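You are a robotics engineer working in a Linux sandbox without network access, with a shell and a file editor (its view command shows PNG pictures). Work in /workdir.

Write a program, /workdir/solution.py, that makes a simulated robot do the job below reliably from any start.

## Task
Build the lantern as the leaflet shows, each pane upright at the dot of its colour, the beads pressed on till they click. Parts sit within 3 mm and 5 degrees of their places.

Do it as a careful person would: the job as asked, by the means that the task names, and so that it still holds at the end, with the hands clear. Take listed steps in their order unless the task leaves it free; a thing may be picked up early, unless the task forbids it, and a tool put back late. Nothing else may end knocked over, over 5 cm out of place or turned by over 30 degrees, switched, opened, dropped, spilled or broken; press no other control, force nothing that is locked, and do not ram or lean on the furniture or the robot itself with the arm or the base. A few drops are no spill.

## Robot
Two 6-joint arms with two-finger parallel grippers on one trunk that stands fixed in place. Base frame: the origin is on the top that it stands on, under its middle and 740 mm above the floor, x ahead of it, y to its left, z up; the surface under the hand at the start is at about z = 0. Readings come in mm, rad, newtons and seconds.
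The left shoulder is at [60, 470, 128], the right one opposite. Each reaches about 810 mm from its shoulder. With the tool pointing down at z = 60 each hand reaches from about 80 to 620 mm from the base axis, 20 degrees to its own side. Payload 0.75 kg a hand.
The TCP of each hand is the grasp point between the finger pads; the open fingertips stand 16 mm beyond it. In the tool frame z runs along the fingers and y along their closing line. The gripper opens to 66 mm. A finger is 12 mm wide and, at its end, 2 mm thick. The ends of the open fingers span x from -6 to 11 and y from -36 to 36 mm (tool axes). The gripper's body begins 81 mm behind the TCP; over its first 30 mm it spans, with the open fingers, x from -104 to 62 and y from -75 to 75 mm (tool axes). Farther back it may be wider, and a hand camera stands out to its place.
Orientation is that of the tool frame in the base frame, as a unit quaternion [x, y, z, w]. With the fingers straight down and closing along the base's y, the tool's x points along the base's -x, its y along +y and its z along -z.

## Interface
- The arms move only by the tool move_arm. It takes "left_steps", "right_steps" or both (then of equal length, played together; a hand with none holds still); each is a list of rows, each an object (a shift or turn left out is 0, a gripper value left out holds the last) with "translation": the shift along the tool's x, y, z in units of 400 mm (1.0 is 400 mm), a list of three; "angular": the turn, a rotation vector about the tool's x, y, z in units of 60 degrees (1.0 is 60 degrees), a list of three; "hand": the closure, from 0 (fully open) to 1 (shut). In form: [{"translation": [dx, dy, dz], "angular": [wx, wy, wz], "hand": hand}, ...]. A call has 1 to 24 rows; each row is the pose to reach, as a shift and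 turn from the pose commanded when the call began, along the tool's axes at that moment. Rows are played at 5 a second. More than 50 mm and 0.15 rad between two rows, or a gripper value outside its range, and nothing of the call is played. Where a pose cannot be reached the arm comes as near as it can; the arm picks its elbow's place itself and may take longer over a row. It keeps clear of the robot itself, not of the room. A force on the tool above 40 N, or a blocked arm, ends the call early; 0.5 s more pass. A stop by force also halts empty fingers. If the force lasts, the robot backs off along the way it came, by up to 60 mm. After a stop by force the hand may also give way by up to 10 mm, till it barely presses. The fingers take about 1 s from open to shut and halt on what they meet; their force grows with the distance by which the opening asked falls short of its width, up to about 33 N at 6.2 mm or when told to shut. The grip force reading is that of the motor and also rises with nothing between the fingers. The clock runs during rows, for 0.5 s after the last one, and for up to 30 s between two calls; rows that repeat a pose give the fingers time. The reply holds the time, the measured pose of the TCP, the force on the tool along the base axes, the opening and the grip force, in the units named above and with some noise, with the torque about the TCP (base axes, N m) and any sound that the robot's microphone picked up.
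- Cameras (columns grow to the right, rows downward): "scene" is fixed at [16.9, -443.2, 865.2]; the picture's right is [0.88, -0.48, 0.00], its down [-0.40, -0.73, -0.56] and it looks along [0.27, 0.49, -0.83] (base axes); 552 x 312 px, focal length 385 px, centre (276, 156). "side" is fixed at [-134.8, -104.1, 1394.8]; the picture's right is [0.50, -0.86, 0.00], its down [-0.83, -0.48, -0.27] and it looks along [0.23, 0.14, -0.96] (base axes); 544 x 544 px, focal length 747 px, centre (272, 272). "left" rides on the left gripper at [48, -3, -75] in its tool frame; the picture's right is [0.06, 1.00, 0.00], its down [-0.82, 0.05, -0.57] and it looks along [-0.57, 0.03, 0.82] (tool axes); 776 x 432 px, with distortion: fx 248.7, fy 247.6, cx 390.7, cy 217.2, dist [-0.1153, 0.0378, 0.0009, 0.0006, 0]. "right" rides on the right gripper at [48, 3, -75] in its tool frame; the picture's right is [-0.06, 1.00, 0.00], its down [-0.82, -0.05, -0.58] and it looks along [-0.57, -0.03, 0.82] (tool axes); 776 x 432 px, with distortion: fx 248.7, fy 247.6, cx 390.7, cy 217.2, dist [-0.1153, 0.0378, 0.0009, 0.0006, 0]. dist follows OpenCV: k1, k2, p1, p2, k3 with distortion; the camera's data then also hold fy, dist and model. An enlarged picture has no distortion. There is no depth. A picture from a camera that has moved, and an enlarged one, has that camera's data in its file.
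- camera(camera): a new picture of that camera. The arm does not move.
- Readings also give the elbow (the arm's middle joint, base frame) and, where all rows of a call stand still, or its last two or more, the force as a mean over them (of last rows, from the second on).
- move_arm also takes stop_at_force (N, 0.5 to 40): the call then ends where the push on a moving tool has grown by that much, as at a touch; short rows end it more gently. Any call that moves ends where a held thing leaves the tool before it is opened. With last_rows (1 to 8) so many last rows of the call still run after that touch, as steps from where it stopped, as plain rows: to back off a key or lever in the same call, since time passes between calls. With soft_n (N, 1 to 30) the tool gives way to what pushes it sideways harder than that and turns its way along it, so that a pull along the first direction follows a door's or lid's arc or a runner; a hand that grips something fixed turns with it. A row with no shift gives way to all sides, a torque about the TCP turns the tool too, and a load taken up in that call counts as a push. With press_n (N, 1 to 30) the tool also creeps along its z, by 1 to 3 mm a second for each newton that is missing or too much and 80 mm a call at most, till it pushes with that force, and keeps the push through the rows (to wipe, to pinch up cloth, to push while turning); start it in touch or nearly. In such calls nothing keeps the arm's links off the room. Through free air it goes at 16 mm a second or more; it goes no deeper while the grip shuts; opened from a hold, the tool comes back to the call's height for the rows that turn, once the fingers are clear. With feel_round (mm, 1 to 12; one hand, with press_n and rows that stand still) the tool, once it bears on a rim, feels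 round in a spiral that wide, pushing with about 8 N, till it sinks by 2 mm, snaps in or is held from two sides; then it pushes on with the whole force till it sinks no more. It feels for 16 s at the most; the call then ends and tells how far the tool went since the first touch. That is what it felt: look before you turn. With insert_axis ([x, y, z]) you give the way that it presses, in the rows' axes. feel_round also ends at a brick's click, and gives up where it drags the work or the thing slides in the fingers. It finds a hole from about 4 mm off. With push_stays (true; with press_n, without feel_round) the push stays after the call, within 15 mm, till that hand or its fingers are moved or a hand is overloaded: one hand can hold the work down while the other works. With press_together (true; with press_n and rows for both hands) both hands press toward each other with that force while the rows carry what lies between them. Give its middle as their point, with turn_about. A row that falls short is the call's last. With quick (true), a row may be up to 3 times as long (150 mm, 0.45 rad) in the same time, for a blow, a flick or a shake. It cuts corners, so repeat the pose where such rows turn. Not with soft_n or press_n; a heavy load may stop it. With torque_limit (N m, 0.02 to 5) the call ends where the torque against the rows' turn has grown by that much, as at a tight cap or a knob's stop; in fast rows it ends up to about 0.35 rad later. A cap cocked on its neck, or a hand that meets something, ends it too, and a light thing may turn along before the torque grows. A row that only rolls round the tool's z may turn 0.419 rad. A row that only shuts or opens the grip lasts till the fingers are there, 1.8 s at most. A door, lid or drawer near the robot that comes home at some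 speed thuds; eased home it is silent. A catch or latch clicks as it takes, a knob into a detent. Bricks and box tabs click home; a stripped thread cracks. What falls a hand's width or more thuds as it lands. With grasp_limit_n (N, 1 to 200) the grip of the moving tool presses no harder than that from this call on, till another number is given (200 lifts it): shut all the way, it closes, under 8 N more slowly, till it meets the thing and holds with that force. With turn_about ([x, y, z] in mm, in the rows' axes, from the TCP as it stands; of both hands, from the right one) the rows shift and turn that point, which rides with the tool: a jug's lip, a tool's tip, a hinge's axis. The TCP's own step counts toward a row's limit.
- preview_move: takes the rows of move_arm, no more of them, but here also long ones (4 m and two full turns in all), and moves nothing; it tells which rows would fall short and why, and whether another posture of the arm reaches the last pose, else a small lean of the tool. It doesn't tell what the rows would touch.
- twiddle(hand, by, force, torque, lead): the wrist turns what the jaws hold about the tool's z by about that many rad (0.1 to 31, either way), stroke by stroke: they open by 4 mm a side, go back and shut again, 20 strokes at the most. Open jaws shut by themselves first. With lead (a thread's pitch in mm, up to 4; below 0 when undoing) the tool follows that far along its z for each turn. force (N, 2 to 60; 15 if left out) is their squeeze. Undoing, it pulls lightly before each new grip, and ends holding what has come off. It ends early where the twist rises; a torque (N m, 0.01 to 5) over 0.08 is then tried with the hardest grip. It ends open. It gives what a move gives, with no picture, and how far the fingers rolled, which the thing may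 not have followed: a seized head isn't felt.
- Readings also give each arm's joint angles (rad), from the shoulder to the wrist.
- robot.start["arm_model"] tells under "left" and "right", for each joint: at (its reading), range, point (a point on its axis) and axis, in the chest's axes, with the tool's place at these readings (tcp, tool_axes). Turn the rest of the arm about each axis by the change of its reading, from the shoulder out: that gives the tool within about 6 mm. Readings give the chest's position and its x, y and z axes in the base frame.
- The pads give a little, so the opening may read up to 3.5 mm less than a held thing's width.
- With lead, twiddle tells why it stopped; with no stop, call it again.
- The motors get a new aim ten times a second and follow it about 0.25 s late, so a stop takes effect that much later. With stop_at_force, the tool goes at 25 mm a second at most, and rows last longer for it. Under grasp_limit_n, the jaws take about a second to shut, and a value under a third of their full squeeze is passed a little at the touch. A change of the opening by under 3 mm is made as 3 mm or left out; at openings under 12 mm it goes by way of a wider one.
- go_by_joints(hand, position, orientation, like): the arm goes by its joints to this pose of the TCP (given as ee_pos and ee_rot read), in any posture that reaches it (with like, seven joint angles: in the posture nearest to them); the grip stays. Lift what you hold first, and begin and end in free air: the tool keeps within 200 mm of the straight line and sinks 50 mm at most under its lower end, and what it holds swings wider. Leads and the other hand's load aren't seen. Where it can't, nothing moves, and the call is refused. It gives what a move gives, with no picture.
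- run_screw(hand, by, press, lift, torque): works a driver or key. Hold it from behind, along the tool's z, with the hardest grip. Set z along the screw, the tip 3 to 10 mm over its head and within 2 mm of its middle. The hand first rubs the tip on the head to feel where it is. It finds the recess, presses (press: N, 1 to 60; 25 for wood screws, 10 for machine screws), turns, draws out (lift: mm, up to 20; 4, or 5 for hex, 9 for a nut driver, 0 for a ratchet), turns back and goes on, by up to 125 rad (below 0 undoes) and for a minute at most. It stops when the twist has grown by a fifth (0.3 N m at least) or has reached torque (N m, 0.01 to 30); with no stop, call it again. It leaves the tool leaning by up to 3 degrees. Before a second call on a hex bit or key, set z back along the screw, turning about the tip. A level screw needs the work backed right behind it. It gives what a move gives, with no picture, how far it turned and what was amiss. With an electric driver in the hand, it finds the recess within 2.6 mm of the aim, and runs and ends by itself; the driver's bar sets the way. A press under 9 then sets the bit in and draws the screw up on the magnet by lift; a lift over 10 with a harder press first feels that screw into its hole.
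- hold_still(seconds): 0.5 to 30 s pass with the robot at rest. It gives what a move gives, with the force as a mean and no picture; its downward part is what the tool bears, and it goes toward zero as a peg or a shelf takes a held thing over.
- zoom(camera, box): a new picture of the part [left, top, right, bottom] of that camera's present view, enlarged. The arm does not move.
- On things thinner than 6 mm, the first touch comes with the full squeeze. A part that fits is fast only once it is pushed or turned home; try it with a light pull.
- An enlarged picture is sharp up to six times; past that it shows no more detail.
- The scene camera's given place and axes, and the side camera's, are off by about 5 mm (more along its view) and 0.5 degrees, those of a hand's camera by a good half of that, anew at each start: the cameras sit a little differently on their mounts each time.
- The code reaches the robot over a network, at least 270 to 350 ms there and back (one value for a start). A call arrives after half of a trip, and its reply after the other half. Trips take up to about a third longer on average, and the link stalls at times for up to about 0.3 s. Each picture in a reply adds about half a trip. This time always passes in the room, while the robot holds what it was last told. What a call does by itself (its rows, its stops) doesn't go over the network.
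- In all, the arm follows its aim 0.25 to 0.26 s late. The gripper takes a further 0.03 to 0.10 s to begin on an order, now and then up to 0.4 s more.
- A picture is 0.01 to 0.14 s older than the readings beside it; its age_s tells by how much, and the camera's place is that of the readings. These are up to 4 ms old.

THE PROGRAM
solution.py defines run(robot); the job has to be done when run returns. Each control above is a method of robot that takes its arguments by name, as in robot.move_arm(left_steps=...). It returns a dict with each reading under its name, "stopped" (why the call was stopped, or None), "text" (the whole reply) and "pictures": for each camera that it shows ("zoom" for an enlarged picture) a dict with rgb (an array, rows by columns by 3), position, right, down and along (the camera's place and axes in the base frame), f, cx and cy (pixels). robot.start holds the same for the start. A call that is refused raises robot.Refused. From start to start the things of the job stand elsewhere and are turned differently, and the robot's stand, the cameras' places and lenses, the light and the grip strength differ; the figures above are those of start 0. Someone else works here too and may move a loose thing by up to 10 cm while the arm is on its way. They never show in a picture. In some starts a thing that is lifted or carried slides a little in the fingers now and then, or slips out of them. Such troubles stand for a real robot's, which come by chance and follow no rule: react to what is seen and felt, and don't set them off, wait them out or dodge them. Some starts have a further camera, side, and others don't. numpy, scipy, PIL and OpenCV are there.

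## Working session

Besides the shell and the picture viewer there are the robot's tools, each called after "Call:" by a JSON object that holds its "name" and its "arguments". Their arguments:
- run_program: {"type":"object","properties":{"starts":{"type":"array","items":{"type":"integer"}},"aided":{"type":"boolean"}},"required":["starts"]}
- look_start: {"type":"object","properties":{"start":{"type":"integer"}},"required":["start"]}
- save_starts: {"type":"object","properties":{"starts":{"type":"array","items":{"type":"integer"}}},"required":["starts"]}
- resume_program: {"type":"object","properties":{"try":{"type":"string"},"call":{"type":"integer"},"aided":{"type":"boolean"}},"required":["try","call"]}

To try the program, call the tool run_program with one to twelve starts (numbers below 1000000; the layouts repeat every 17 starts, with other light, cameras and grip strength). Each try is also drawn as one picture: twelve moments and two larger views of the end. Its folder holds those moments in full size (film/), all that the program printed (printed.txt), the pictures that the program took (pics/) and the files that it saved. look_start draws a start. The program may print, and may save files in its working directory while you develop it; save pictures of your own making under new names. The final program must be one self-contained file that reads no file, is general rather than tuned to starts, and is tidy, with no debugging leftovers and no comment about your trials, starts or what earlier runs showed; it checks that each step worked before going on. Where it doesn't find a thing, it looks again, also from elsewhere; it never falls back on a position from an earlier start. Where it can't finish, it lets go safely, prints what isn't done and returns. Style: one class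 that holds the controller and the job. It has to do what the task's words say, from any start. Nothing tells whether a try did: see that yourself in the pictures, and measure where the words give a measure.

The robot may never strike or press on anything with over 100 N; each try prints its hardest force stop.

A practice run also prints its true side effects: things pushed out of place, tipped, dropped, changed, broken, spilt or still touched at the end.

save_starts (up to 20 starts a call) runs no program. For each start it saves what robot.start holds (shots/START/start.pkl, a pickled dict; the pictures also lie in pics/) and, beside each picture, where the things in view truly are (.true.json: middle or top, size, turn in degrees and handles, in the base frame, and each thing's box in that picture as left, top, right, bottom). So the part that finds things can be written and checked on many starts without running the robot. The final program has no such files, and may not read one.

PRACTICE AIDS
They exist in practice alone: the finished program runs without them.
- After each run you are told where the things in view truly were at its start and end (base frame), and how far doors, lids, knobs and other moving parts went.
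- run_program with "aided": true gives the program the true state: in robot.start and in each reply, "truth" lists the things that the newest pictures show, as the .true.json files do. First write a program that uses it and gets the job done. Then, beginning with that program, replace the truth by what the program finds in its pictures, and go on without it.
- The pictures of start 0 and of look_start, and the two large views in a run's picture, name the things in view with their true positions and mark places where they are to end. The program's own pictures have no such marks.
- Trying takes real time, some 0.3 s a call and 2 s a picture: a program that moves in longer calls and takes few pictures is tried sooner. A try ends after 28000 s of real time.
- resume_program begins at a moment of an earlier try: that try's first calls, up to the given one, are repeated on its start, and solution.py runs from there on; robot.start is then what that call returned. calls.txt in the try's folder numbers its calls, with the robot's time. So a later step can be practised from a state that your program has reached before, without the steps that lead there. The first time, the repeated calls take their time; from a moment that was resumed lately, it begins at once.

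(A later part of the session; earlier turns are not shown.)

```bash
cd /workdir && sed -n 420,800p src/f_job.py
```

```text
        view.robot = []
        for scale in (1, np.array([1, 1, 1, 0.3, 0.3, 0.5])):
            seek([view], loose(view, play * scale), scene, things=scene)
        return view if refine([view], [loose(view, play_of(12, 6))], scene, scene)[id(self.base)][0] > 0.55 else None

    def adopt(self, errors):
        for hand in HANDS:
            self.drives[hand].goal = self.drives[hand].goal + errors[hand][:6] - self.arms[hand].offsets
            self.arms[hand] = corrected_arm(self.nominal[hand], errors[hand])

    def calibrate(self, close):
        """Finds out from close pictures of the base how it and the arms truly stand, and the colours
        of its dots. Returns whether that worked."""
        for play, limit in ((play_of(8, 3.2), 30), (play_of(4, 1), 1.5), (play_of(2, 0.5), 1.5)):
            pairs = [(shot, view) for shot in close if (view := self.sight_base(shot, play))]
            if min(sum(shot.camera == hand for shot, _ in pairs) for hand in HANDS) < 4:
                self.adopt(dict.fromkeys(HANDS, 0 * ERROR_PLAY))
                return False
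            dots = apply(self.base.local, circle(DOT_OUT, DECK, count=4))
            sightings = [(shot.camera, shot.angles[shot.camera], inv(view.pose) @ self.base.local)
                         for shot, view in pairs]
            errors, self.base.local, misses = solve_errors(self.nominal, sightings, self.base.local)
            self.adopt(errors)
            strays = [id(shot) for (shot, _), miss in zip(pairs, misses) if miss > limit]
            close = [shot for shot in close if id(shot) not in strays]
        colours = np.array([sum(sample(colour_map(view, colour), project(view, dots)[None])[0] for _, view in pairs)
                            for colour in PANE_COLOURS])
        sides = max(itertools.permutations(range(4)), key=lambda order: colours[range(4), order].sum())
        self.dots = dict(zip(PANE_COLOURS, sides))
        return True

    def try_out(self, kind, pose, views):
        """A thing fitted to the views from a rough pose, with how much it looks like its kind."""
        thing = new_thing(kind, SHAPES[kind](), pose)
        play = FLAT * play_of(4 + thing.shape.boxes[0, 1, 0] / 20, 8 if thing.shape.symmetry < 24 else 0)
        gain, shares = fit(views, loose(thing, play), self.scene + [thing], (1, 0.5))
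        share, points = shares[id(thing)]
        thing.likeness = gain * share * points / (points + 40)
        return thing

    def find(self, kind, count, views, known):
        """Adds to the scene what looks like this kind of thing, till that many clearly do."""
        found = []
        for pose in itertools.islice(likely_places(views, SHAPES[kind](), known, self.scene), 2 * count + 3):
            starts = [pose @ turn(Z, angle * DEG) for angle in ((0, 30, 60) if kind == "post" else (0,))]
            thing = max((self.try_out(kind, start, views) for start in starts), key=lambda t: t.likeness)
            apart = min(np.linalg.norm((pose_of(t) - thing.local)[:2, 3]) for t in self.scene if t.parent not in HANDS)
            if thing.likeness > 0.08 and apart > 17:
                self.scene.append(thing)
                found.append(thing)
            if sum(t.likeness > 0.22 for t in found) >= count:
                break
        return found

    def find_fallen(self, views, known):
        """Adds the posts that clearly lie on their sides, each with that end as its top which is
        easier to take. Returns how many there are."""
        grips = grip_poses("post")[0]
        for count, pose in enumerate(likely_places(views, fallen_post_shape(), known, self.scene)):
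            post = self.try_out("post", pose @ LYING, views)
            if post.likeness < 0.25:
                return count
            ends = [post.local, post.local @ shift(z=90) @ turn(X, np.pi)]
            costs = [min(self.table_costs(hand, post, end, grips).min() for hand in HANDS) for end in ends]
            post.rest, post.local = LYING, ends[np.argmin(costs)]
            self.scene.append(post)

    def find_panes(self, block, colours, views):
        """Adds the panes of these colours that stand in the block."""
        fits = {}
        for colour, slot in itertools.product(colours, SLOTS):
            pane = new_thing("pane", pane_shape(colour), shift(slot, 0, 6) @ turn(Z, QUARTER), block)
            pane.colour, pane.likeness = colour, seek(views, loose(pane, PANE_PLAY), [block, pane])
            fits[colour, slot] = pane
        choices = [[fits[pair] for pair in zip(colours, slots)]
                   for slots in itertools.permutations(SLOTS, len(colours))]
        best = max(choices, key=lambda panes: sum(pane.likeness for pane in panes))
        self.scene += [pane for pane in best if pane.likeness > 0.12]

    def take_stock(self, views):
        """Finds what stands on the table. Returns whether all parts are there."""
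        self.scene = [t for t in self.scene if rides_on(t, self.base) or t.parent in HANDS]
        taken, known = [t.colour or t.kind for t in self.scene], {}
        for kind, count in STOCK.items():
            count -= taken.count(kind)
            if count > 0 and kind == "post":
                count -= self.find_fallen(views, known)
            if count > 0:
                found = self.find(kind, count, views, known)
                if kind == "block" and found:
                    colours = [colour for colour in PANE_COLOURS if colour not in taken]
                    self.find_panes(max(found, key=lambda t: t.likeness), colours, views)
        names = [t.colour or t.kind for t in self.scene]
        return all(names.count(name) >= STOCK.get(name, 1) for name in PANE_COLOURS + ("roof", "post", "light", "bead"))

    def follow_base(self, views):
        """Finds the base again, with what is on it, wherever it has got to."""
        base, built = self.base, [t for t in self.scene if rides_on(t, self.base)]
        signs = [(weight / (2 if t.kind == "post" else 1), colour, apply(inv(base.local) @ pose_of(t), points))
                 for t in built for weight, colour, points in t.shape.signs if weight > 0 or t.kind in ("base", "roof")]
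        places = likely_places(views, SimpleNamespace(signs=signs, symmetry=4, boxes=base.shape.boxes), {}, [])
        before, found = base.local, []
        for base.local in [before] + list(itertools.islice(places, 3)):
            found.append((fit(views, loose(base, FLAT * play_of(8, 6)), built, (1, 0.35))[0], base.local))
        poses = max(found, key=lambda pair: pair[0])[1] @ turn(Z, np.arange(4) * QUARTER)
        dots = circle(DOT_OUT, DECK, count=4)
        merits = [0.1 * np.trace(inv(before) @ pose)
                  + sum(sample(colour_map(view, colour), project(view, apply(pose, dots[[side]]))[None]).item() / 255
                        for view in views for colour, side in self.dots.items()) for pose in poses]
        base.local = poses[np.argmax(merits)]

    def look_round(self, wide):
        """Pictures of the whole table."""
        for hand in HANDS:
            self.park(hand)
        return [self.snap("scene")] + [shot for hand in HANDS for shot in self.look_over(hand, wide)]

    def settle_views(self, shots):
        """The views of some pictures. The fixed camera's is the first, and is set right by the base."""
        views = [self.view(shot) for shot in shots]
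        seek(views[:1], loose(views[0], play_of(6, 0.5)), self.scene, things=[self.base])
        return views

    def look_again(self):
        """Finds everything anew, from other places each time, till no part is missing."""
        shots = []
        for wide in (30, 70, 110):
            shots = self.look_round(wide) + shots[1:7]
            self.follow_base([self.view(shot) for shot in shots[1:]])
            if self.take_stock(self.settle_views(shots)):
                return

    def survey(self):
        """Gets to know the arms and the table."""
        for hand in HANDS:
            self.play(hand, np.linspace(self.angles(hand), self.angles(hand) + (0, 0.3, 0, 0, 0, 0), 8))
        for wide in (0, 60, 120):
            shots = self.look_round(wide)
            self.base = self.find_base(shots)
            self.scene = [self.base]
            if self.calibrate([shot for hand in HANDS for shot in self.look_at_base(hand, shots)]):
                break
        else:
            raise RuntimeError("the base wasn't seen well enough")
        if not self.take_stock(self.settle_views(shots)):
            self.look_again()
        self.floor = 0.0
        self.table = np.float32([pose_of(t)[:2, 3] for t in self.scene if t.likeness > 0.22]
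                                + [arm.root[:2, 3] for arm in self.arms.values()])

    # ------------------------------------------------------------ choosing grips

    def hold_costs(self, hand, thing, pose, grips, rise, gap, wanted=True):
        """What it costs a hand to hold a thing at a pose, for each way round and each grip. It is
        infinite where the hand can't move in along its fingers or carry the thing up by rise. A
        single grip is one that is made already, and needs less to spare."""
        tools = pose @ ways_round(thing.kind)[:, None] @ grips
        angles = arm_angles(self.arms[hand], np.stack([tools, tools @ shift(z=-BACK), shift(z=rise) @ tools]))
        spare, margin = comfort(self.arms[hand], angles).min(axis=0), 1.0 if len(grips) > 1 else 0.1
        smooth = np.abs(angles - angles[0]).max(axis=(0, 3)) < 1
        fine = self.allowed(hand, angles, 0.04 * margin).all(axis=0) & smooth & wanted
        costs = np.full(fine.shape, np.inf)
        if fine.any():
            obstacles = self.obstacles(hand, thing, other_arm=False)
            room = np.min([self.clearance(hand, stage[fine], gap, obstacles) for stage in angles[:2]], axis=0)
            strain = 0.12 / np.maximum(spare[fine], 0.04) + np.abs(angles[0, fine, 3]) / 4
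            costs[fine] = np.where(room > 2 * margin, (7 / np.maximum(room, 3)) ** 2 + strain, np.inf)
        return costs

    def seat_costs(self, hand, thing, seat, grips, wanted=True):
        """The costs of holding a thing at its seat, and of the other hand being too near to watch."""
        pose = shift(z=LOOSE[thing.kind] * (0.5 if len(grips) > 1 else 1)) @ self.base.local @ seat
        cramped = np.linalg.norm((self.base.local - self.arms[OTHER[hand]].root)[:2, 3]) < 330
        gap = GRIPS[thing.hold].width + RELEASE
        return 14 * cramped + self.hold_costs(hand, thing, pose, grips, HOVER - pose[2, 3], gap, wanted)

    def rise(self, thing):
        """How far a thing must go straight up to come free."""
        return HOVER - thing.local[2, 3] if thing.parent is self.base else LIFT

    def table_costs(self, hand, thing, pose, grips, wanted=True):
        return self.hold_costs(hand, thing, pose, grips, self.rise(thing), GRIPS[thing.hold].opening, wanted)

    def free_spots(self, thing):
        """Poses on the table with room for a thing, those that suit both arms best first."""
        spots = np.array(list(itertools.product(range(60, 460, 20), range(-300, 301, 20))), float)
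        spots = spots[[cv2.pointPolygonTest(cv2.convexHull(self.table), spot, False) >= 0 for spot in spots]]
        cloud = self.obstacles(HANDS[0], thing, other_arm=False)[0][0].data
        radius = np.linalg.norm(apply(thing.rest, thing.shape.cloud)[:, :2], axis=1).max()
        room = cKDTree(cloud[cloud[:, 2] < 150, :2]).query(spots)[0] - radius
        angles = range(0, 360, 60) if thing.rest[Z, Z] < 0.5 else (0, 25, -25) if thing.shape.symmetry < 24 else (0,)
        far = np.max([np.linalg.norm(spots - arm.root[:2, 3], axis=1) for arm in self.arms.values()], axis=0)
        merits = np.where(room > 14, np.minimum(room, 70) - far / 2.5, -np.inf)
        while np.isfinite(merits.max()):
            spot = spots[merits.argmax()]
            merits[np.linalg.norm(spots - spot, axis=1) < 45] = -np.inf
            yield from shift(*spot) @ turn(Z, np.array(angles) * DEG) @ thing.rest

    def relays(self, hand, thing, grips, costs, ends):
        """Ways to go on by setting a thing down, for either hand to take it anew."""
        new_grips = grip_poses(thing.hold)[0]
        for spot in itertools.islice(self.free_spots(thing), 24):
            put = costs + self.table_costs(hand, thing, spot, grips, np.isfinite(costs)).min(axis=0)
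            if np.isfinite(put.min()):
                on = min((self.table_costs(taker, thing, spot, new_grips, np.isfinite(end)) + end).min()
                         for taker, end in ends.items())
                if np.isfinite(on):
                    yield SimpleNamespace(cost=put.min() + on + 6, grip=put.argmin(), spot=spot, taking=None)

    def handovers(self, hand, thing, grips, costs, ends):
        """Ways to go on by passing a pane to the other hand in the air, to and fro if need be."""
        taker, gap, spots, takings = OTHER[hand], GRIPS["pane"].opening, passing_spots(), pane_takings()
        self.eases = self.eases or {h: np.array([passing_ease(self.arms[h], t) for t in takings]) for h in HANDS}
        meet = {h: (self.eases[h][:len(takings) // 2] > 0.1) @ (self.eases[OTHER[h]] > 0.1).T for h in HANDS}
        later = {h: np.where(meet[h], 10 + usual_passing_costs(), np.inf) for h in HANDS}
        for _ in range(4):
            ends = {h: np.minimum(ends[h], (later[h] + np.tile(ends[OTHER[h]], 2)).min(axis=1)) for h in HANDS}
        if len(grips) == 1:
            passes, eases = passing_costs(grips), [passing_ease(self.arms[hand], grips[0])]
        else:
            passes, eases = later[hand] - 10, self.eases[hand]
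        sums = costs[:, None] + passes + np.tile(ends[taker], 2)
        for pair in np.argsort(sums, axis=None)[:np.isfinite(sums).sum()]:
            give, take = np.unravel_index(pair, sums.shape)
            ease = np.minimum(eases[give], self.eases[taker][take])
            for i in np.argsort(-ease)[:min(6, np.sum(ease > 0.04))]:
                angles = {h: grip_angles(self.arms[h], spots[i], grip)
                          for h, grip in ((hand, grips[give]), (taker, takings[take]))}
                room = min(self.clearance(h, a, gap, self.obstacles(h, thing, other_arm=False)).min()
                           for h, a in angles.items())
                if room > ROOM and all(self.allowed(h, a, 0).all() for h, a in angles.items()):
                    cost = sums[give, take] + 0.3 / ease[i]
                    yield SimpleNamespace(cost=cost, grip=give, spot=spots[i], taking=takings[take])
                    break

    def way_on(self, hand, thing, grips, costs, seat):
        """Which of these grips, at these costs so far, gets a thing to its seat best. The answer
        holds the spot where the thing changes grip on its way, if it must."""
        direct = costs + self.seat_costs(hand, thing, seat, grips, np.isfinite(costs)).min(axis=0)
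        ways = [SimpleNamespace(cost=direct.min() + 30 * (thing.misses > 1), grip=direct.argmin(), spot=None)]
        if ways[0].cost > 12 and np.isfinite(costs.min()):
            new_grips, extras = grip_poses(thing.hold)
            ends = {taker: extras + self.seat_costs(taker, thing, seat, new_grips).min(axis=0) for taker in HANDS}
            changes = self.handovers if thing.kind == "pane" else self.relays
            ways += itertools.islice(changes(hand, thing, grips, costs, ends), 4)
        return min(ways, key=lambda way: way.cost)

    def choose(self, things, seat):
        """The thing, the hand and the grip to begin with."""
        grips, extras = grip_poses(things[0].hold)
        ends = {hand: self.seat_costs(hand, things[0], seat, grips).min(axis=0) for hand in HANDS}
        starts = [(thing, hand, extras + self.table_costs(hand, thing, pose_of(thing), grips))
                  for thing in things for hand in HANDS]
        starts.sort(key=lambda start: min((start[2] + ends[start[1]]).min(), start[2].min() + 12))
        for thing, hand, costs in starts:
            way = self.way_on(hand, thing, grips, costs.min(axis=0), seat)
            if np.isfinite(way.cost):
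                return thing, hand, ways_round(thing.kind)[costs[:, way.grip].argmin()] @ grips[way.grip]
        if things[0].hold == "light":
            things[0].hold = "flame"
            return self.choose(things[:1], seat)
        raise RuntimeError(f"no hand can bring a {things[0].kind} to its place")

    def steps(self):
        """What goes where on the base, in the leaflet's order."""
        rods = np.array(CORNERS) * PITCH
        steps = [("light", None, shift(z=DECK))] + [("post", None, shift(*rod, DECK)) for rod in rods]
        steps += [("pane", colour, turn(Z, self.dots[colour] * QUARTER) @ shift(PITCH, 0, DECK) @ turn(Z, QUARTER))
                  for colour in PANE_COLOURS]
        steps += [("roof", None, shift(z=POST_TOP))] + [("bead", None, shift(*rod, ROOF_TOP)) for rod in rods]
        return [SimpleNamespace(kind=kind, colour=colour, seat=seat, thing=None, hand=None)
                for kind, colour, seat in steps]

    # ------------------------------------------------------------ taking and setting down

    def go_to(self, hand, pose, gap=None):
        self.travel(hand, arm_angles(self.arms[hand], pose), gap)

    def holds(self, hand, thing):
        return 0.4 * GRIPS[thing.hold].width < self.gap(hand) < GRIPS[thing.hold].width + 3

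    def close_on(self, hand, thing, grip):
        """Moves in along the fingers and shuts them on a thing."""
        pose = pose_of(thing, self.tools())
        there = self.settle(hand, pose @ grip @ shift(z=-28), 2.5, 4) and self.settle(hand, pose @ grip, 1.2, 6)
        if there:
            self.set_gap(hand, 0)
        if not (there and self.holds(hand, thing)):
            self.set_gap(hand, GRIPS[thing.hold].opening)
            self.slide(hand, self.tool(hand) @ shift(z=-BACK))
            raise RuntimeError(f"the fingers missed the {thing.kind}")
        thing.parent, thing.local, thing.misses = hand, inv(self.tool(hand)) @ pose, 0
        thing.local[1, 3] = 0.0
        thing.gripped = thing.local

    def take(self, hand, thing, grip):
        """Picks a thing up from the table, the block or the base."""
        self.park(OTHER[hand])
        self.go_to(hand, pose_of(thing) @ grip @ shift(z=-BACK), GRIPS[thing.hold].opening)
        stand, rise = thing.parent or thing, self.rise(thing)
        views = [self.look(hand, np.vstack([corners(stand), corners(thing)]) + self.rng.normal(0, 8, (16, 3)))]
        if stand is self.base:
            found = self.measure(thing, views, (1, 5))
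        else:
            stand.local = shift(z=-corners(stand)[:, 2].min()) @ stand.local
            found = self.locate(stand, views, np.array([3, 3, 0.6, 0, 0, 5 * DEG * (stand.shape.symmetry < 24)]))
            found |= stand is not thing and self.locate(thing, views, PANE_PLAY * (1, 0.3, 0, 0, 1, 0))
        if not found:
            raise RuntimeError(f"the {thing.kind} isn't where it was")
        self.close_on(hand, thing, grip)
        self.slide(hand, shift(z=rise) @ self.tool(hand))

    def let_go(self, hand, parent):
        """Opens the fingers a little and draws them back. The load then rides on parent."""
        thing, tool = self.load(hand), self.tool(hand)
        thing.local = (inv(pose_of(parent)) if parent else np.eye(4)) @ tool @ thing.local
        thing.parent = parent
        self.set_gap(hand, GRIPS[thing.hold].width + RELEASE)
        self.slide(hand, tool @ shift(z=-BACK))

    def watch(self, hand, thing, points, along=None):
        """Views of a thing and of these points: from a hand's own camera, and from the other hand's
        in two directions. That one then stays, looking along a line if one is given."""
        watcher, outer = OTHER[hand], corners(thing, self.tools())
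        shown = np.vstack([points, outer] + [outer + part * (outer.mean(axis=0) - outer) for part in (0.35, 0.65)])
        elevations = (8, 16, 24) if thing.kind == "bead" else (20, 30, 42)
        angles, sights, share = self.viewpoints(watcher, shown, elevations, (260, 340, 430, 520), range(-60, 61, 30))
        if len(angles) < 40 or thing.misses > 2:
            angles, sights, share = self.viewpoints(watcher, shown, (*elevations, 54), (200, 260, 340, 460),
                                                    range(-160, 180, 40))
        far = np.linalg.norm(tool_pose(self.arms[watcher], angles)[:, :3, 3] - shown.mean(axis=0), axis=1)
        merits, level = 3 * share - far / 1500 + self.rng.uniform(0, 0.4 * thing.misses, len(far)), unit(sights[:, :2])
        crossing = 1.2 * np.abs(level[:, None, 0] * level[:, 1] - level[:, None, 1] * level[:, 0])
        crossing -= sights @ sights.T > np.cos(12 * DEG)
        if along is None:
            extras = 0.7 * (merits + crossing).max(axis=1, initial=0)
        else:
            extras = 1.5 * np.minimum(np.abs(level @ along[:2]), 0.93)
        first = self.go_best(watcher, angles, merits + crossing[self.best_free(watcher, angles, merits + extras)])
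        views = [self.look(watcher, shown)]
        self.go_best(watcher, angles, merits + extras + crossing[first])
        return views + [self.look(watcher, shown), self.look(hand, shown)]

    def fit_part(self, thing, views, doubt):
        """Fits a part, the hand that holds it and the base to some views. The more doubt, the farther
        the part may be from where it was put or gripped. Changes nothing, but returns the share of
        the part's outline that was found, the poses of all things and what the arm's angles are off."""
        hand, scene, before = thing.parent, self.scene, [t.local for t in self.scene]
        views = [SimpleNamespace(**{**vars(view), "tools": dict(view.tools)}) for view in views]
        own = [view for view in views if view.camera == hand]
        base, part, wrists = loose(self.base, FLAT * play_of(2, 1.5)), loose(thing, play_of(2, 1.5) * doubt), []
        eyes = [loose(view, VIEW_PLAY) for view in views if view.camera != hand]
        if own:
            arm = self.arms[hand]
            angles = arm_angles(arm, own[0].tools[hand])
            usual, now = tool_pose(arm, np.array([angles + arm.usual - arm.offsets, angles])) @ shift(z=-WRIST)
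            wrists = [loose(hand, play_of(1, 0.5), inv(usual) @ now)]
            play = np.r_[2.5, 1, 2.5, np.array([1.5, 3, 1.5]) * DEG * (0.3 if thing.kind == "bead" else 1)]
            part = loose(thing, play * np.minimum(doubt, (5, 1.5, 5, 2.5, 5, 2.5)), thing.local @ inv(thing.gripped))
        for width in SEARCHES[doubt]:
            seek(views, base, scene, width)
            for eye in eyes:
                seek([eye.subject], eye, scene, width, [self.base])
            for wrist in wrists:
                seek(own, part, scene, width / doubt)
                seek(views, wrist, scene, width, [self.base, thing])
            seek(views, part, scene, width / doubt)
        posts = [loose(t, np.eye(6)[5] * 2 * DEG, shift(*-t.local[:3, 3]) @ t.local)
                 for t in scene if t.seated and t.kind == "post" and t is not thing]
        shares = refine(views, [part, base] + eyes + wrists + posts, scene, firm=0.25)
        built = np.array([shares[id(t)] for t in scene if rides_on(t, self.base)])
        found = SimpleNamespace(share=shares[id(thing)][0] * (built[:, 0] @ built[:, 1] > 0.4 * built[:, 1].sum()),
                                poses=[t.local for t in scene], doubt=doubt,
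                                off=arm_angles(arm, own[0].tools[hand]) - angles if own else None)
        for other, local in zip(scene, before):
            other.local = local
        return found

    def measure(self, thing, views, doubts):
        """Finds a part and the base in some views, with growing doubt till the part is seen well.
        Returns whether they were found."""
```

```bash
cd /workdir && sed -n 800,1114p src/f_job.py
```

```text
        Returns whether they were found."""
        best, least = None, LEAST[thing.kind]
        for doubt in doubts:
            found = self.fit_part(thing, views, doubt)
            if found.share > (best.share + 0.12 if best else least):
                best = found
            if best and best.share > least + 0.2:
                break
        if not best:
            return False
        for other, local in zip(self.scene, best.poses):
            other.local = local
        if best.off is not None:
            self.correct(thing.parent, best.off)
            thing.gripped = thing.local if best.doubt >= 1 else thing.gripped
        return True

    def marks(self):
        """Points that show where the base is."""
        return apply(self.base.local, np.vstack([oblong(PITCH, PITCH, ROD_TIP), oblong(50, 50, DECK)]))

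    def mouth(self, seat, thing):
        """Points round the place where a part enters its seat."""
        return apply(self.base.local @ seat, oblong(*thing.shape.boxes[0, 1, :2], ENTRY[thing.kind] + 2))

    def line_up(self, hand, seat):
        """Brings a hand's load over its seat and measures both. Returns the seat, turned as suits."""
        thing = self.load(hand)
        grip = inv(thing.local)
        seat = seat @ ways_round(thing.kind)[self.seat_costs(hand, thing, seat, grip[None])[:, 0].argmin()]
        hover = shift(z=HOVER - seat[2, 3]) @ self.base.local @ seat @ grip
        if not span(arm_angles(self.arms[hand], hover), self.angles(hand)) < 30:
            self.park(OTHER[hand])
            self.go_to(hand, hover)
        along = (self.base.local @ seat)[:3, 0] if thing.kind == "pane" else None
        views = self.watch(hand, thing, np.vstack([self.marks()] + 2 * [self.mouth(seat, thing)]), along)
        if not self.measure(thing, views, (1, 5)):
            raise RuntimeError(f"the {thing.kind} or the base isn't where it should be")
        return seat

    def steer(self, thing, seat):
        """Where on the base a held part is steered to. A pane follows its posts, which may have turned on
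        their rods. The light, held by its flame, is tipped a little to keep the gripper off the rods."""
        if thing.hold == "flame":
            return seat @ twist(np.r_[0, 0, 0, 5 * DEG * np.cross(thing.local[Z, :3], (0, 0, 1))])
        if thing.kind != "pane":
            return seat
        posts, offsets = [t.local for t in self.scene if t.seated and t.kind == "post"], []
        for side in (-1, 1):
            post = min(posts, key=lambda pose: np.linalg.norm(pose[:3, 3] - apply(seat, (side * PITCH, 0, 0))))
            offsets.append(-side * 9.7 * np.clip(post[1, 0], -0.07, 0.07))
        return seat @ shift(y=np.mean(offsets)) @ turn(Z, (offsets[1] - offsets[0]) / 65)

    def over(self, hand, seat, height):
        """The tool's pose that puts its load so high above a seat."""
        thing = self.load(hand)
        return shift(z=height) @ self.base.local @ self.steer(thing, seat) @ inv(thing.local)

    def look_close(self, hand, seat):
        """Measures a hand's load and its seat anew, from where the cameras are. Returns whether it could."""
        thing = self.load(hand)
        shown = np.vstack(self.mouth(seat, thing) + skin([box(16, 16, -25, 30)], 99)[:, None])
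        whole = np.vstack([corners(self.base), corners(thing, self.tools())])
        views = [self.look(OTHER[hand], shown), self.look(hand, whole)]
        return self.measure(thing, views, (0.25, 1, 5))

    def poise(self, hand, seat, height):
        """Lowers a load to a height above its seat till it stands true there. Each time it first
        swings a little aside, so that the joints come the same way and miss by the same. Returns
        whether nothing stopped it."""
        thing, pose = self.load(hand), self.over(hand, seat, height)
        marks = apply(thing.local, oblong(*thing.shape.boxes[0, 1, :2] / 2, 0))
        path = arm_angles(self.arms[hand], shift(z=np.array([6, 7, 7, 6, 4, 2, 0, 0])) @ pose)
        path[1:3] += (0.005, 0, 0, 0.005, 0, 0.008)
        for count in range(6):
            if not self.play(hand, path):
                return False
            miss = np.linalg.norm(apply(self.tool(hand) - pose, marks) * (1, 1, 0.4), axis=1).max()
            self.note(hand, seat, f"poise {miss:.1f}")
            if miss < 0.6 + 0.12 * count:
                break
            self.make_up(hand, pose, 0.8 if miss > 2.5 else 0.35)
        return True

    def sink(self, hand, pose, foot, end, most, stride):
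        """Lowers the tool by strides to a height above a pose, or till something snaps. Where it
        sticks, it pushes straight down at its point foot, harder each time, with so many N at most.
        Returns the height that it got to."""
        arm, drive, snaps, force = self.arms[hand], self.drives[hand], self.snaps, 0
        height = self.tool(hand)[2, 3] - pose[2, 3]
        while height > end + 1.2 and force <= most and self.snaps == snaps:
            aim = height - 1.5 if force else max(height - stride, end - 1.5)
            drive.goal = arm_angles(arm, shift(z=height) @ pose)
            push = force * push_lead(arm, drive.goal, foot)
            going = self.slide(hand, shift(z=aim) @ pose, min(stride / 3, 2.5), push)
            before, height = height, self.tool(hand)[2, 3] - pose[2, 3]
            self.note(hand, pose, f"sink {aim:.1f} {force}", foot)
            if not going:
                return height
            if abs(height - aim) < 2.5:
                self.make_up(hand, shift(z=height) @ pose, 0.3)
            force = 0 if height < before - min(stride / 2 + force / 10, 3) else force + 5
        self.play(hand, [arm_angles(arm, shift(z=height) @ pose)] * 2)
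        return height

    def lower(self, hand, seat, end, most, stride=4):
        return self.sink(hand, self.over(hand, seat, 0), self.load(hand).local[:3, 3], end, most, stride)

    def enter(self, hand, seat):
        """Gets a load started into its seat, by light touches along a spiral from its middle. Returns
        whether it is."""
        thing, snaps, phase = self.load(hand), self.snaps, self.rng.uniform(0, 2 * np.pi)
        entry = ENTRY[thing.kind]
        inside = entry - {"light": 2.25, "bead": 4.6}.get(thing.kind, 3.5)
        self.slide(hand, self.over(hand, seat, entry + 10), 4)
        for count in range(7):
            aim = seat @ shift(*apply(turn(Z, phase + 2.4 * count), (0.27 * count, 0, 0)))
            if not (self.look_close(hand, seat) and self.poise(hand, aim, entry + 2.5)):
                return False
            height = self.lower(hand, aim, max(entry - 6.5, 0), TOUCH[thing.kind])
            if self.snaps > snaps:
                return True
            if height < inside:
                if not self.look_close(hand, seat):
                    return self.snaps > snaps
                x, y, z = apply(self.tool(hand) - self.over(hand, seat, 0), thing.local[:3, 3])
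                if z < inside + 0.5 and np.hypot(x, y) < 4:
                    return True
            self.slide(hand, self.over(hand, aim, entry + 8), 3)
        return False

    def push_home(self, hand, seat):
        """Gets a load into its seat from above. Returns whether it may be let go."""
        thing, snaps = self.load(hand), self.snaps
        cost = self.seat_costs(hand, thing, self.steer(thing, seat), inv(thing.local)[None])[0, 0]
        if not (np.isfinite(cost) and self.enter(hand, seat)):
            return False
        if thing.kind == "bead":
            if self.snaps == snaps:
                self.lower(hand, seat, -5.5, 30)
            return True
        height = self.lower(hand, seat, 1.0, 15, 12)
        return height < LOOSE[thing.kind] and self.lower(hand, seat, min(height, 2) - 2, 0) < LOOSE[thing.kind]

    def insert(self, hand, step):
        """Puts a hand's load into its seat and lets go, or else lifts it out again."""
        thing, seat = self.load(hand), self.line_up(hand, step.seat)
        step.snaps, top = self.snaps, self.tool(hand)[2, 3]
        try:
            if self.push_home(hand, seat) or not self.holds(hand, thing):
                step.thing, step.hand, step.seat, thing.seated = thing, hand, seat, True
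                self.let_go(hand, self.base)
        finally:
            if self.load(hand):
                thing.misses += 1
                self.slide(hand, shift(z=top - self.tool(hand)[2, 3]) @ self.tool(hand), 4)

    def press_top(self, hand, bead):
        """Presses a bead that sits on its rod with the shut fingers, which lean as when they held it."""
        pose, tips = pose_of(bead) @ inv(bead.gripped), np.array([(x, bead.gripped[1, 3], 16) for x in (-4, 5)])
        tip = tips[apply(pose, tips)[:, 2].argmin()]
        pose = shift(*apply(pose_of(bead), (0, 0, 18)) - apply(pose, tip)) @ pose
        self.go_to(hand, shift(z=35) @ pose, 0)
        if self.settle(hand, shift(z=6) @ pose, 1.5, 4):
            self.sink(hand, pose, tip, -12, 35, 4)
        self.slide(hand, shift(z=35) @ pose)

    def inspect(self, step):
        """Finds a part that has been let go at its seat, from new places if need be."""
        thing = step.thing
        for attempt in range(3):
            if attempt == 2:
                self.look_again()
            thing.local, points = step.seat, self.marks()
            shown = np.vstack([points, corners(thing)])
            views = self.watch(step.hand, thing, points) if attempt else [self.look(hand, shown) for hand in HANDS]
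            if self.measure(thing, views, (1, 5) if attempt else (1,)):
                return
        self.scene, step.thing = [t for t in self.scene if t is not thing], None
        raise RuntimeError(f"the {thing.kind} isn't seen at its place")

    def check(self, step):
        """Whether a part that has been let go sits right. A bead that hasn't snapped is pressed."""
        thing = step.thing
        for presses in range(4):
            self.inspect(step)
            middle = thing.shape.boxes[0].mean(axis=0)
            off, lean = apply(thing.local - step.seat, middle), np.linalg.norm(thing.local[:2, 2])
            snapped = thing.kind == "bead" and self.snaps > step.snaps
            self.note(None, None, f"check {off} {lean / DEG:.1f} {snapped}")
            if not snapped and (np.hypot(*off[:2]) > 3 or off[2] > 3 + 3 * (thing.kind == "bead") or lean > 6 * DEG):
                step.thing, thing.seated = None, False
                return False
            if thing.kind != "bead" or (snapped and presses) or (off[2] < 0.8 and (snapped or presses > 1)):
                thing.local = shift(*step.seat[:3, 3]) if thing.kind == "post" else step.seat
                return True
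            self.press_top(step.hand, thing)
        raise RuntimeError("a bead doesn't snap on")

    def set_down(self, hand, spot):
        """Stands a hand's load on the table."""
        thing = self.load(hand)
        grip = inv(thing.local)
        spot = spot @ ways_round(thing.kind)[self.table_costs(hand, thing, spot, grip[None])[:, 0].argmin()]
        self.park(OTHER[hand])
        self.go_to(hand, shift(z=LIFT) @ spot @ grip)
        self.slide(hand, shift(z=-2) @ spot @ grip, 4)
        self.let_go(hand, None)
        thing.local = shift(*(thing.local - spot)[:2, 3]) @ spot

    def hand_over(self, hand, spot, taking):
        """Passes a hand's load to the other one."""
        thing, taker = self.load(hand), OTHER[hand]
        self.park(taker)
        self.go_to(hand, spot @ inv(thing.local))
        views = self.watch(hand, thing, np.zeros((0, 3)), spot[:3, Y])
        if not self.locate(thing, views, play_of(2.5, 2.5)):
            raise RuntimeError(f"the {thing.kind} isn't seen in the hand")
        self.go_to(taker, pose_of(thing, self.tools()) @ taking @ shift(z=-BACK), GRIPS[thing.hold].opening)
        self.locate(thing, [self.look(taker, corners(thing, self.tools()))], play_of(1, 0.5))
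        self.close_on(taker, thing, taking)
        self.set_gap(hand, GRIPS[thing.hold].opening)
        self.slide(hand, self.tool(hand) @ shift(z=-BACK))

    def fetch(self, step):
        """Picks up a part for a step. Returns the hand that holds it."""
        alike = [t for t in self.scene if t.kind == step.kind and t.colour == step.colour]
        spare = sorted((t for t in alike if not t.seated), key=lambda t: -t.likeness)
        needed = STOCK.get(step.kind, 1) - sum(t.seated for t in alike)
        spare = [t for t in spare if t.parent is self.base] or spare[:needed]
        if not spare:
            raise RuntimeError(f"a {step.kind} is missing")
        thing, hand, grip = self.choose(spare, step.seat)
        self.take(hand, thing, grip)
        return hand

    def advance(self, step):
        """Takes a part one stage nearer to its seat."""
        hand = next((hand for hand in HANDS if self.load(hand)), None) or self.fetch(step)
        thing = self.load(hand)
        if not self.holds(hand, thing):
            raise RuntimeError(f"the {thing.kind} has left the fingers")
        way = self.way_on(hand, thing, inv(thing.local)[None], np.zeros(1), step.seat)
        if not np.isfinite(way.cost):
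            raise RuntimeError(f"the {thing.kind} can't be brought to its place as it is held")
        if way.spot is None:
            self.insert(hand, step)
        elif way.taking is None:
            self.set_down(hand, way.spot)
        else:
            self.hand_over(hand, way.spot, way.taking)

    def recover(self):
        """After trouble: forgets what has left the fingers, and looks where everything is."""
        for hand in HANDS:
            if self.load(hand):
                self.load(hand).misses += 1
                self.set_gap(hand, 0)
                if not self.holds(hand, self.load(hand)):
                    self.scene = [t for t in self.scene if t.parent != hand]
        self.look_again()

    def do(self, step):
        """Gets one part into its seat and makes sure of it."""
        troubles, lost = 0, False
        for _ in range(16):
            try:
                if lost:
                    self.recover()
                lost = False
                if step.thing is None:
                    self.advance(step)
                if step.thing is not None and self.check(step):
                    return
            except self.troubles as trouble:
                troubles, lost = troubles + 1, True
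                if troubles > 6:
                    raise
                print(f"Looking again, as {trouble}.")
        raise RuntimeError(f"the {step.kind} doesn't go into its place")

    def clear(self, hand):
        """Sets down what a hand still holds, and takes the hand away."""
        thing = self.load(hand)
        if thing and self.holds(hand, thing):
            for spot in self.free_spots(thing):
                if np.isfinite(self.table_costs(hand, thing, spot, inv(thing.local)[None]).min()):
                    self.set_down(hand, spot)
                    break
            else:
                print(f"The {hand} hand finds no room to set the {thing.kind} down.")
        self.park(hand)

    def build(self):
        """Does the whole job, or as much of it as can be done."""
        left = []
        try:
            self.survey()
            left = self.steps()
            while left:
                self.do(left[0])
                left.pop(0)
            print("The lantern is built.")
        except self.troubles as trouble:
            parts = [f"{step.colour} pane" if step.colour else step.kind for step in left] or ["all parts"]
            print(f"Stopped, as {trouble}. Not fitted: {', '.join(parts)}.")
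        for hand in sorted(HANDS, key=lambda hand: self.load(hand) is None):
            try:
                self.clear(hand)
            except self.troubles as trouble:
                print(f"The {hand} hand stays where it is, as {trouble}.")


def run(robot):
    Lantern(robot).build()
```

```bash
cd /workdir && cat src/e_body.py src/d_calib.py
```

```text
from d_calib import *
#<<<

# ---------------------------------------------------------------- the robot's own body

OPEN = 66.0
FINGER_CUTS = (16, 7, 0, -7, -14, -21, -28, -36, -46, -79)    # along the tool's z, between a finger's pieces
GRIPPER = np.array([box(22, 75, -100, -79), box(28, 28, -135, -100), box(38, 42, -215, -135),
                    box(38, 24, -145, -88, (-66, 0)), box(21, 9, -92, -66, (43, 0))])
UPPER_ARM = np.array([[(70, -45, -20), (330, 45, 75)]], float)
FOREARM = np.array([[(-25, -40, -28), (325, 40, 28)]], float)
MAST = np.array([box(50, 50, 0, 50), box(32, 32, 50, 105), box(130, 130, 640, 760, (-130, 0))]
                + [box(28, 18, z, z + 60, (22 - 0.32 * z, 0)) for z in range(100, 640, 60)])
FOOT = np.array([box(95, 95, 0, 20), box(66, 66, 20, 85), box(60, 55, 0, 70, (-140, 0))])
FRICTION = np.array([4.5, 10, 6.5, 2.5, 2.5, 4]) / 1000  # what the joints trail behind their aim
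STIFFNESS = np.array([290, 290, 290, 95, 95, 95.0])     # N m for a rad
LEVERS = np.array([550, 550, 420, 200, 220, 110.0])     # mm that the hand may move for a rad of each joint


def finger_boxes(gap):
    """The fingers, which grow wider and thicker from their tips back."""
    boxes = []
    for front, back in itertools.pairwise(FINGER_CUTS):
        behind = 16 - (front + back) / 2
        wide, thick = np.clip(4.7 + 0.31 * behind, 6.5, 25), min(2 + 0.35 * behind, 22)
        boxes += [box(wide, thick / 2, back, front, (0, side * (gap + thick) / 2)) for side in (-1, 1)]
    return np.array(boxes)


def gripper_boxes(gap):
    return np.vstack([finger_boxes(gap), GRIPPER])


@functools.cache
def link_points(gap):
    """Points over the upper arm, the forearm and the gripper, each in its own frame."""
    return skin(UPPER_ARM, 35), skin(FOREARM, 30), np.vstack([skin(finger_boxes(gap), 12), skin(GRIPPER, 16)])


def arm_solids(arm, angles, gap):
    """The links of an arm as pairs of a pose and boxes."""
    return list(zip(arm_frames(arm, angles), (UPPER_ARM, FOREARM, gripper_boxes(gap))))


def box_distance(points, boxes):
    """How far the nearest of some points is from some boxes, for each row of points."""
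    points = points[..., None, :]
    beyond = np.maximum(np.maximum(boxes[:, 0] - points, points - boxes[:, 1]), 0)
    return np.linalg.norm(beyond, axis=-1).min(axis=(-1, -2))


def comfort(arm, angles):
    """How far, in rad, postures are from the joints' ends, a stretched elbow, a straight wrist and
    a wrist above the shoulder. It is below 0 for those that are out of reach or bring the gripper
    near its own arm or foot."""
    _, rise, bend, roll, pitch, _ = np.moveaxis(angles, -1, 0)
    spare = np.min([np.minimum(angles - arm.low, arm.high - angles).min(axis=-1),
                    -0.25 - bend, pitch - 0.2, 2.0 - np.abs(roll), 1.5 - rise - bend / 2], axis=0)
    spare = np.nan_to_num(spare, nan=-1.0)
    fine = spare > 0
    upper, fore, tool = arm_frames(arm, angles[fine])
    corners = skin(np.vstack([GRIPPER[[0, 3]], [box(6, 36, 15, 16)]]), 999)
    apart = np.minimum(box_distance(apply(inv(upper) @ tool, corners), UPPER_ARM) - 20,
                       box_distance(apply(inv(fore) @ tool, corners), FOREARM))
    from_foot = box_distance(apply(inv(tool), np.array([(*arm.root[:2, 3], 20)])), gripper_boxes(OPEN))
    spare[fine] = np.minimum(spare[fine], np.minimum(apart - 15, from_foot - 130) / 100)
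    return spare


def span(angles, others):
    """About how far the hand moves between postures."""
    return np.linalg.norm((angles - others) * LEVERS, axis=-1)


def between(start, end, step, lever=200):
    """The poses of a straight move, without the first one, in steps of under so many mm. A turn
    counts by what it moves the end of a lever."""
    move = untwist(inv(start) @ end)
    count = int(max(np.linalg.norm(move[:3]), lever * np.linalg.norm(move[3:])) / step) + 1
    return start @ np.array([twist(move * part) for part in np.linspace(0, 1, count + 1)[1:]])


def sag(angles):
    """What the joints hang below their aim."""
    return (np.array([0, 11, 11, 0, 0, 0]) + np.array([0, 15, -3, 0, 0, 0]) * np.cos(angles[1])) / 1000


def push_lead(arm, angles, point):
    """How far the joints must be aimed ahead to push straight down with 1 N at a point of the tool."""
    heights = apply(tool_pose(arm, angles + 1e-3 * np.eye(7, 6)), point)[:, 2]
    return (heights[6] - heights[:6]) / STIFFNESS


# ---------------------------------------------------------------- grips

# For each hold: where along the thing the pads go and how far down the fingertips may reach, the
# number of ways round, the most that the tool leans, the width held and the opening to take it.
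GRIPS = {
    "light": SimpleNamespace(places=[(0, 4.5)], ways=24, lean=70, width=38, opening=54),
    "flame": SimpleNamespace(places=[(0, 18)], ways=24, lean=80, width=9, opening=26),
    "post": SimpleNamespace(places=[(0, 60), (-4, 60), (4, 60)], ways=4, lean=70, width=24, opening=48),
    "pane": SimpleNamespace(places=[(0, 67), (-16, 67), (16, 67), (-21, 42), (21, 42), (-21, 24), (21, 24)],
                            ways=2, lean=80, width=3, opening=24),
    "roof": SimpleNamespace(places=[(0, 11)], ways=4, lean=60, width=34, opening=60),
    "bead": SimpleNamespace(places=[(0, 4)], ways=24, lean=60, width=18, opening=36),
}
PAD = 8.0       # the middle of the pads, beyond the TCP
BACK = 55.0     # how far behind a grip the hand starts


@functools.cache
def grip_poses(hold):
    """Tool poses in a thing's frame that close level across it, and a cost for each."""
    grip = GRIPS[hold]
    leans = np.arange(-grip.lean, grip.lean + 1, 10) * DEG
    x, z, tilt = np.array([(x, z, lean) for x, z in grip.places for lean in leans]).T
    poses = shift(x, 0, z + 8 * np.cos(tilt) + 6.5 * np.abs(np.sin(tilt))) @ turn(Y, np.pi - tilt) @ shift(z=-PAD)
    return poses, (tilt / (40 * DEG)) ** 2 + np.abs(x) / 30


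def ways_round(kind):
    return turn(Z, np.arange(GRIPS[kind].ways) * 2 * np.pi / GRIPS[kind].ways)


def pane_takings():
    """The grips on a pane, both ways round."""
    return (ways_round("pane")[:, None] @ grip_poses("pane")[0]).reshape(-1, 4, 4)


def passing_costs(grips):
    """What it costs to pass a pane from each of these grips to each taking. It is infinite where
    the grippers would come too close, or would have to face each other. A single grip is one that
    is made already, and needs less to spare."""
    body, moves = link_points(GRIPS["pane"].opening)[2], inv(grips)[:, None] @ pane_takings()
    tree, costs, margin = cKDTree(body), np.full(moves.shape[:2], np.inf), 1.0 if len(grips) > 1 else 0.85
    for pair in zip(*np.nonzero(margin * np.abs(moves[..., 2, 2]) < 0.55)):
        apart = tree.query(apply(moves[pair], body), distance_upper_bound=40)[0]
        if apart.min() > 12 * margin and apart[body[:, 2] < -40].min() > 35 * margin:
            costs[pair] = 6 + 20 / apart.min()
    return costs


@functools.cache
def usual_passing_costs():
    return passing_costs(grip_poses("pane")[0])


@functools.cache
def passing_spots():
    """Poses in the air where a pane may change hands."""
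    x, y, z, yaw, roll = map(np.ravel, np.meshgrid((180, 260, 340), (-120, 0, 120), (175, 230, 290),
                                                   np.arange(0, 360, 20) * DEG, np.arange(-60, 61, 20) * DEG))
    return shift(x, y, z) @ turn(Z, yaw) @ turn(Y, roll)


def grip_angles(arm, poses, grip):
    """An arm's angles at a grip on a thing in these poses, and where it starts from behind that."""
    return arm_angles(arm, np.stack([poses @ grip, poses @ grip @ shift(z=-BACK)]))


def passing_ease(arm, grip):
    """How easily an arm holds a pane by this grip at each of the passing spots."""
    angles = grip_angles(arm, passing_spots(), grip)
    return np.min(np.minimum(comfort(arm, angles), 0.6) - np.abs(np.nan_to_num(angles[..., 3])) / 10, axis=0)
from c_vision import *
#<<<

# ---------------------------------------------------------------- calibration
# An arm's errors: six angle offsets, a twist of its foot and a twist of its camera's mount.

ERROR_PLAY = np.array([0.02, 0.015, 0.015, 0.05, 0.05, 0.05] + [5.0] * 3 + [0.012] * 3 + [4.0] * 3 + [0.006] * 3)


def corrected_arm(nominal, errors):
    return SimpleNamespace(root=nominal.root @ twist(errors[6:12]), links=nominal.links,
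                           offsets=errors[:6], usual=errors[:6],
                           low=nominal.low + errors[:6], high=nominal.high + errors[:6],
                           camera=nominal.camera @ twist(errors[12:]))


def solve_errors(nominal, sightings, base_pose):
    """The errors of both arms and the base's pose that best explain how the base was seen. A
    sighting is a hand, its angles as read and the base's pose in its camera. Also returns by how
    many mm each sighting is missed."""
    marks = np.vstack([oblong(60, 60, DECK), oblong(PITCH, PITCH, ROD_TIP)])
    hands = np.array([hand for hand, _, _ in sightings])
    angles = np.array([read for _, read, _ in sightings])
    seen = apply(np.array([pose for _, _, pose in sightings]), marks)

    def unpack(x):
        errors = {hand: six * ERROR_PLAY for hand, six in zip(HANDS, x[3:].reshape(2, -1))}
        return errors, base_pose @ shift(*x[:2] * 50) @ turn(Z, x[2] * 0.3)

    def misses(x):
        errors, base = unpack(x)
        expected = np.zeros_like(seen)
        for hand in HANDS:
            arm, rows = corrected_arm(nominal[hand], errors[hand]), hands == hand
            expected[rows] = apply(inv(tool_pose(arm, angles[rows] + arm.offsets) @ arm.camera) @ base, marks)
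        return (expected - seen) * (1, 1, 0.4)

    x = np.zeros(3 + 2 * len(ERROR_PLAY))
    for loss, scale in (("linear", 1.0), ("cauchy", 3.0)):
        x = least_squares(lambda v: np.r_[misses(v).ravel() / 0.25, v], x, loss=loss, f_scale=scale, max_nfev=25).x
    return *unpack(x), np.sqrt(np.mean(np.sum(misses(x) ** 2, axis=2), axis=1))
```

```bash
cd /workdir && cat dev/patch.py && grep -n "def play" -A22 dev/dry.py && cat dev/rs && cat dev/stub.py
```

```text
def patch(name,pairs):
    p=f'/workdir/src/{name}.py'; s=open(p).read()
    for a,b in pairs:
        if isinstance(a,tuple):
            assert s.count(a[0])==1,(name,a); i=s.index(a[0]); s=s[:i]+b+s[s.index(a[1],i):]; continue
        assert s.count(a)==1,(name,s.count(a),a)
        s=s.replace(a,b)
    open(p,'w').write(s)
35:    def play(s,hand,path,gap=None,push=0.):
36-        if not np.isfinite(path).all(): raise RuntimeError("a pose is out of reach")
37-        P=tool_pose(s.arms[hand],path[-1]); s.drives[hand].goal=path[-1]
38-        s.reply.update({hand+'_ee_pos':P[:3,3],hand+'_ee_rot':Rotation.from_matrix(P[:3,:3]).as_quat()})
39-        if gap is not None: s.reply[hand+'_finger_gap']=gap or GRIPS[s.last.hold].width
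40-        return True
41-    def close_on(s,hand,thing,grip): s.last=thing; Lantern.close_on(s,hand,thing,grip); s.out+=f'{hand[0].upper()}{tilt(grip)}'+'f'*(thing.hold=='flame')
42-    def look(s,*a): return None
43-    def measure(s,*a): return True
44-    def locate(s,*a): return True
45-    def look_again(s):
46-        s.out+='!'
47-        for h in HANDS: s.park(h)
48-    def sink(s,hand,pose,foot,end,most,stride):
49-        s.slide(hand,shift(z=max(end,0))@pose); s.snaps+=end<-5; return max(end,0)
50-    def go_best(s,hand,angles,merits,tries=3):
51-        return Lantern.go_best(s,hand,angles,merits,tries)
52-    def hand_over(s,*a): s.out+='~'; Lantern.hand_over(s,*a)
53-    def set_down(s,*a): s.out+='_'; Lantern.set_down(s,*a)
54-    def do(s,step): s.out+=' '+step.kind[:2]+':'; Lantern.do(s,step)
55-if __name__=='__main__':
56-  import io,contextlib
57-  for a in sys.argv[1:]:
#!/bin/bash
# writes a resume stub: rs RUN CALL FIRST LAST [extra python lines run before]
cat > /workdir/solution.py <<EOT
import sys,glob; sys.path[:0]=['/workdir/src','/workdir/dev']
import f_job as M, wrap as Wr
from f_job import *
def run(robot):
    $5
    L=Wr.make(M)(robot,glob.glob('/workdir/runs/$1/ck_$(printf %04d $2)_*')[0]); L.reply=robot.start
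    for step in L.steps()[$3:$4]: L.do(step)
    for h in HANDS: L.park(h)
EOT
import sys; sys.path[:0]=['/workdir/src','/workdir/dev']
import f_job as M, wrap as Wr
def run(robot):
    Wr.make(M)(robot).build()
```

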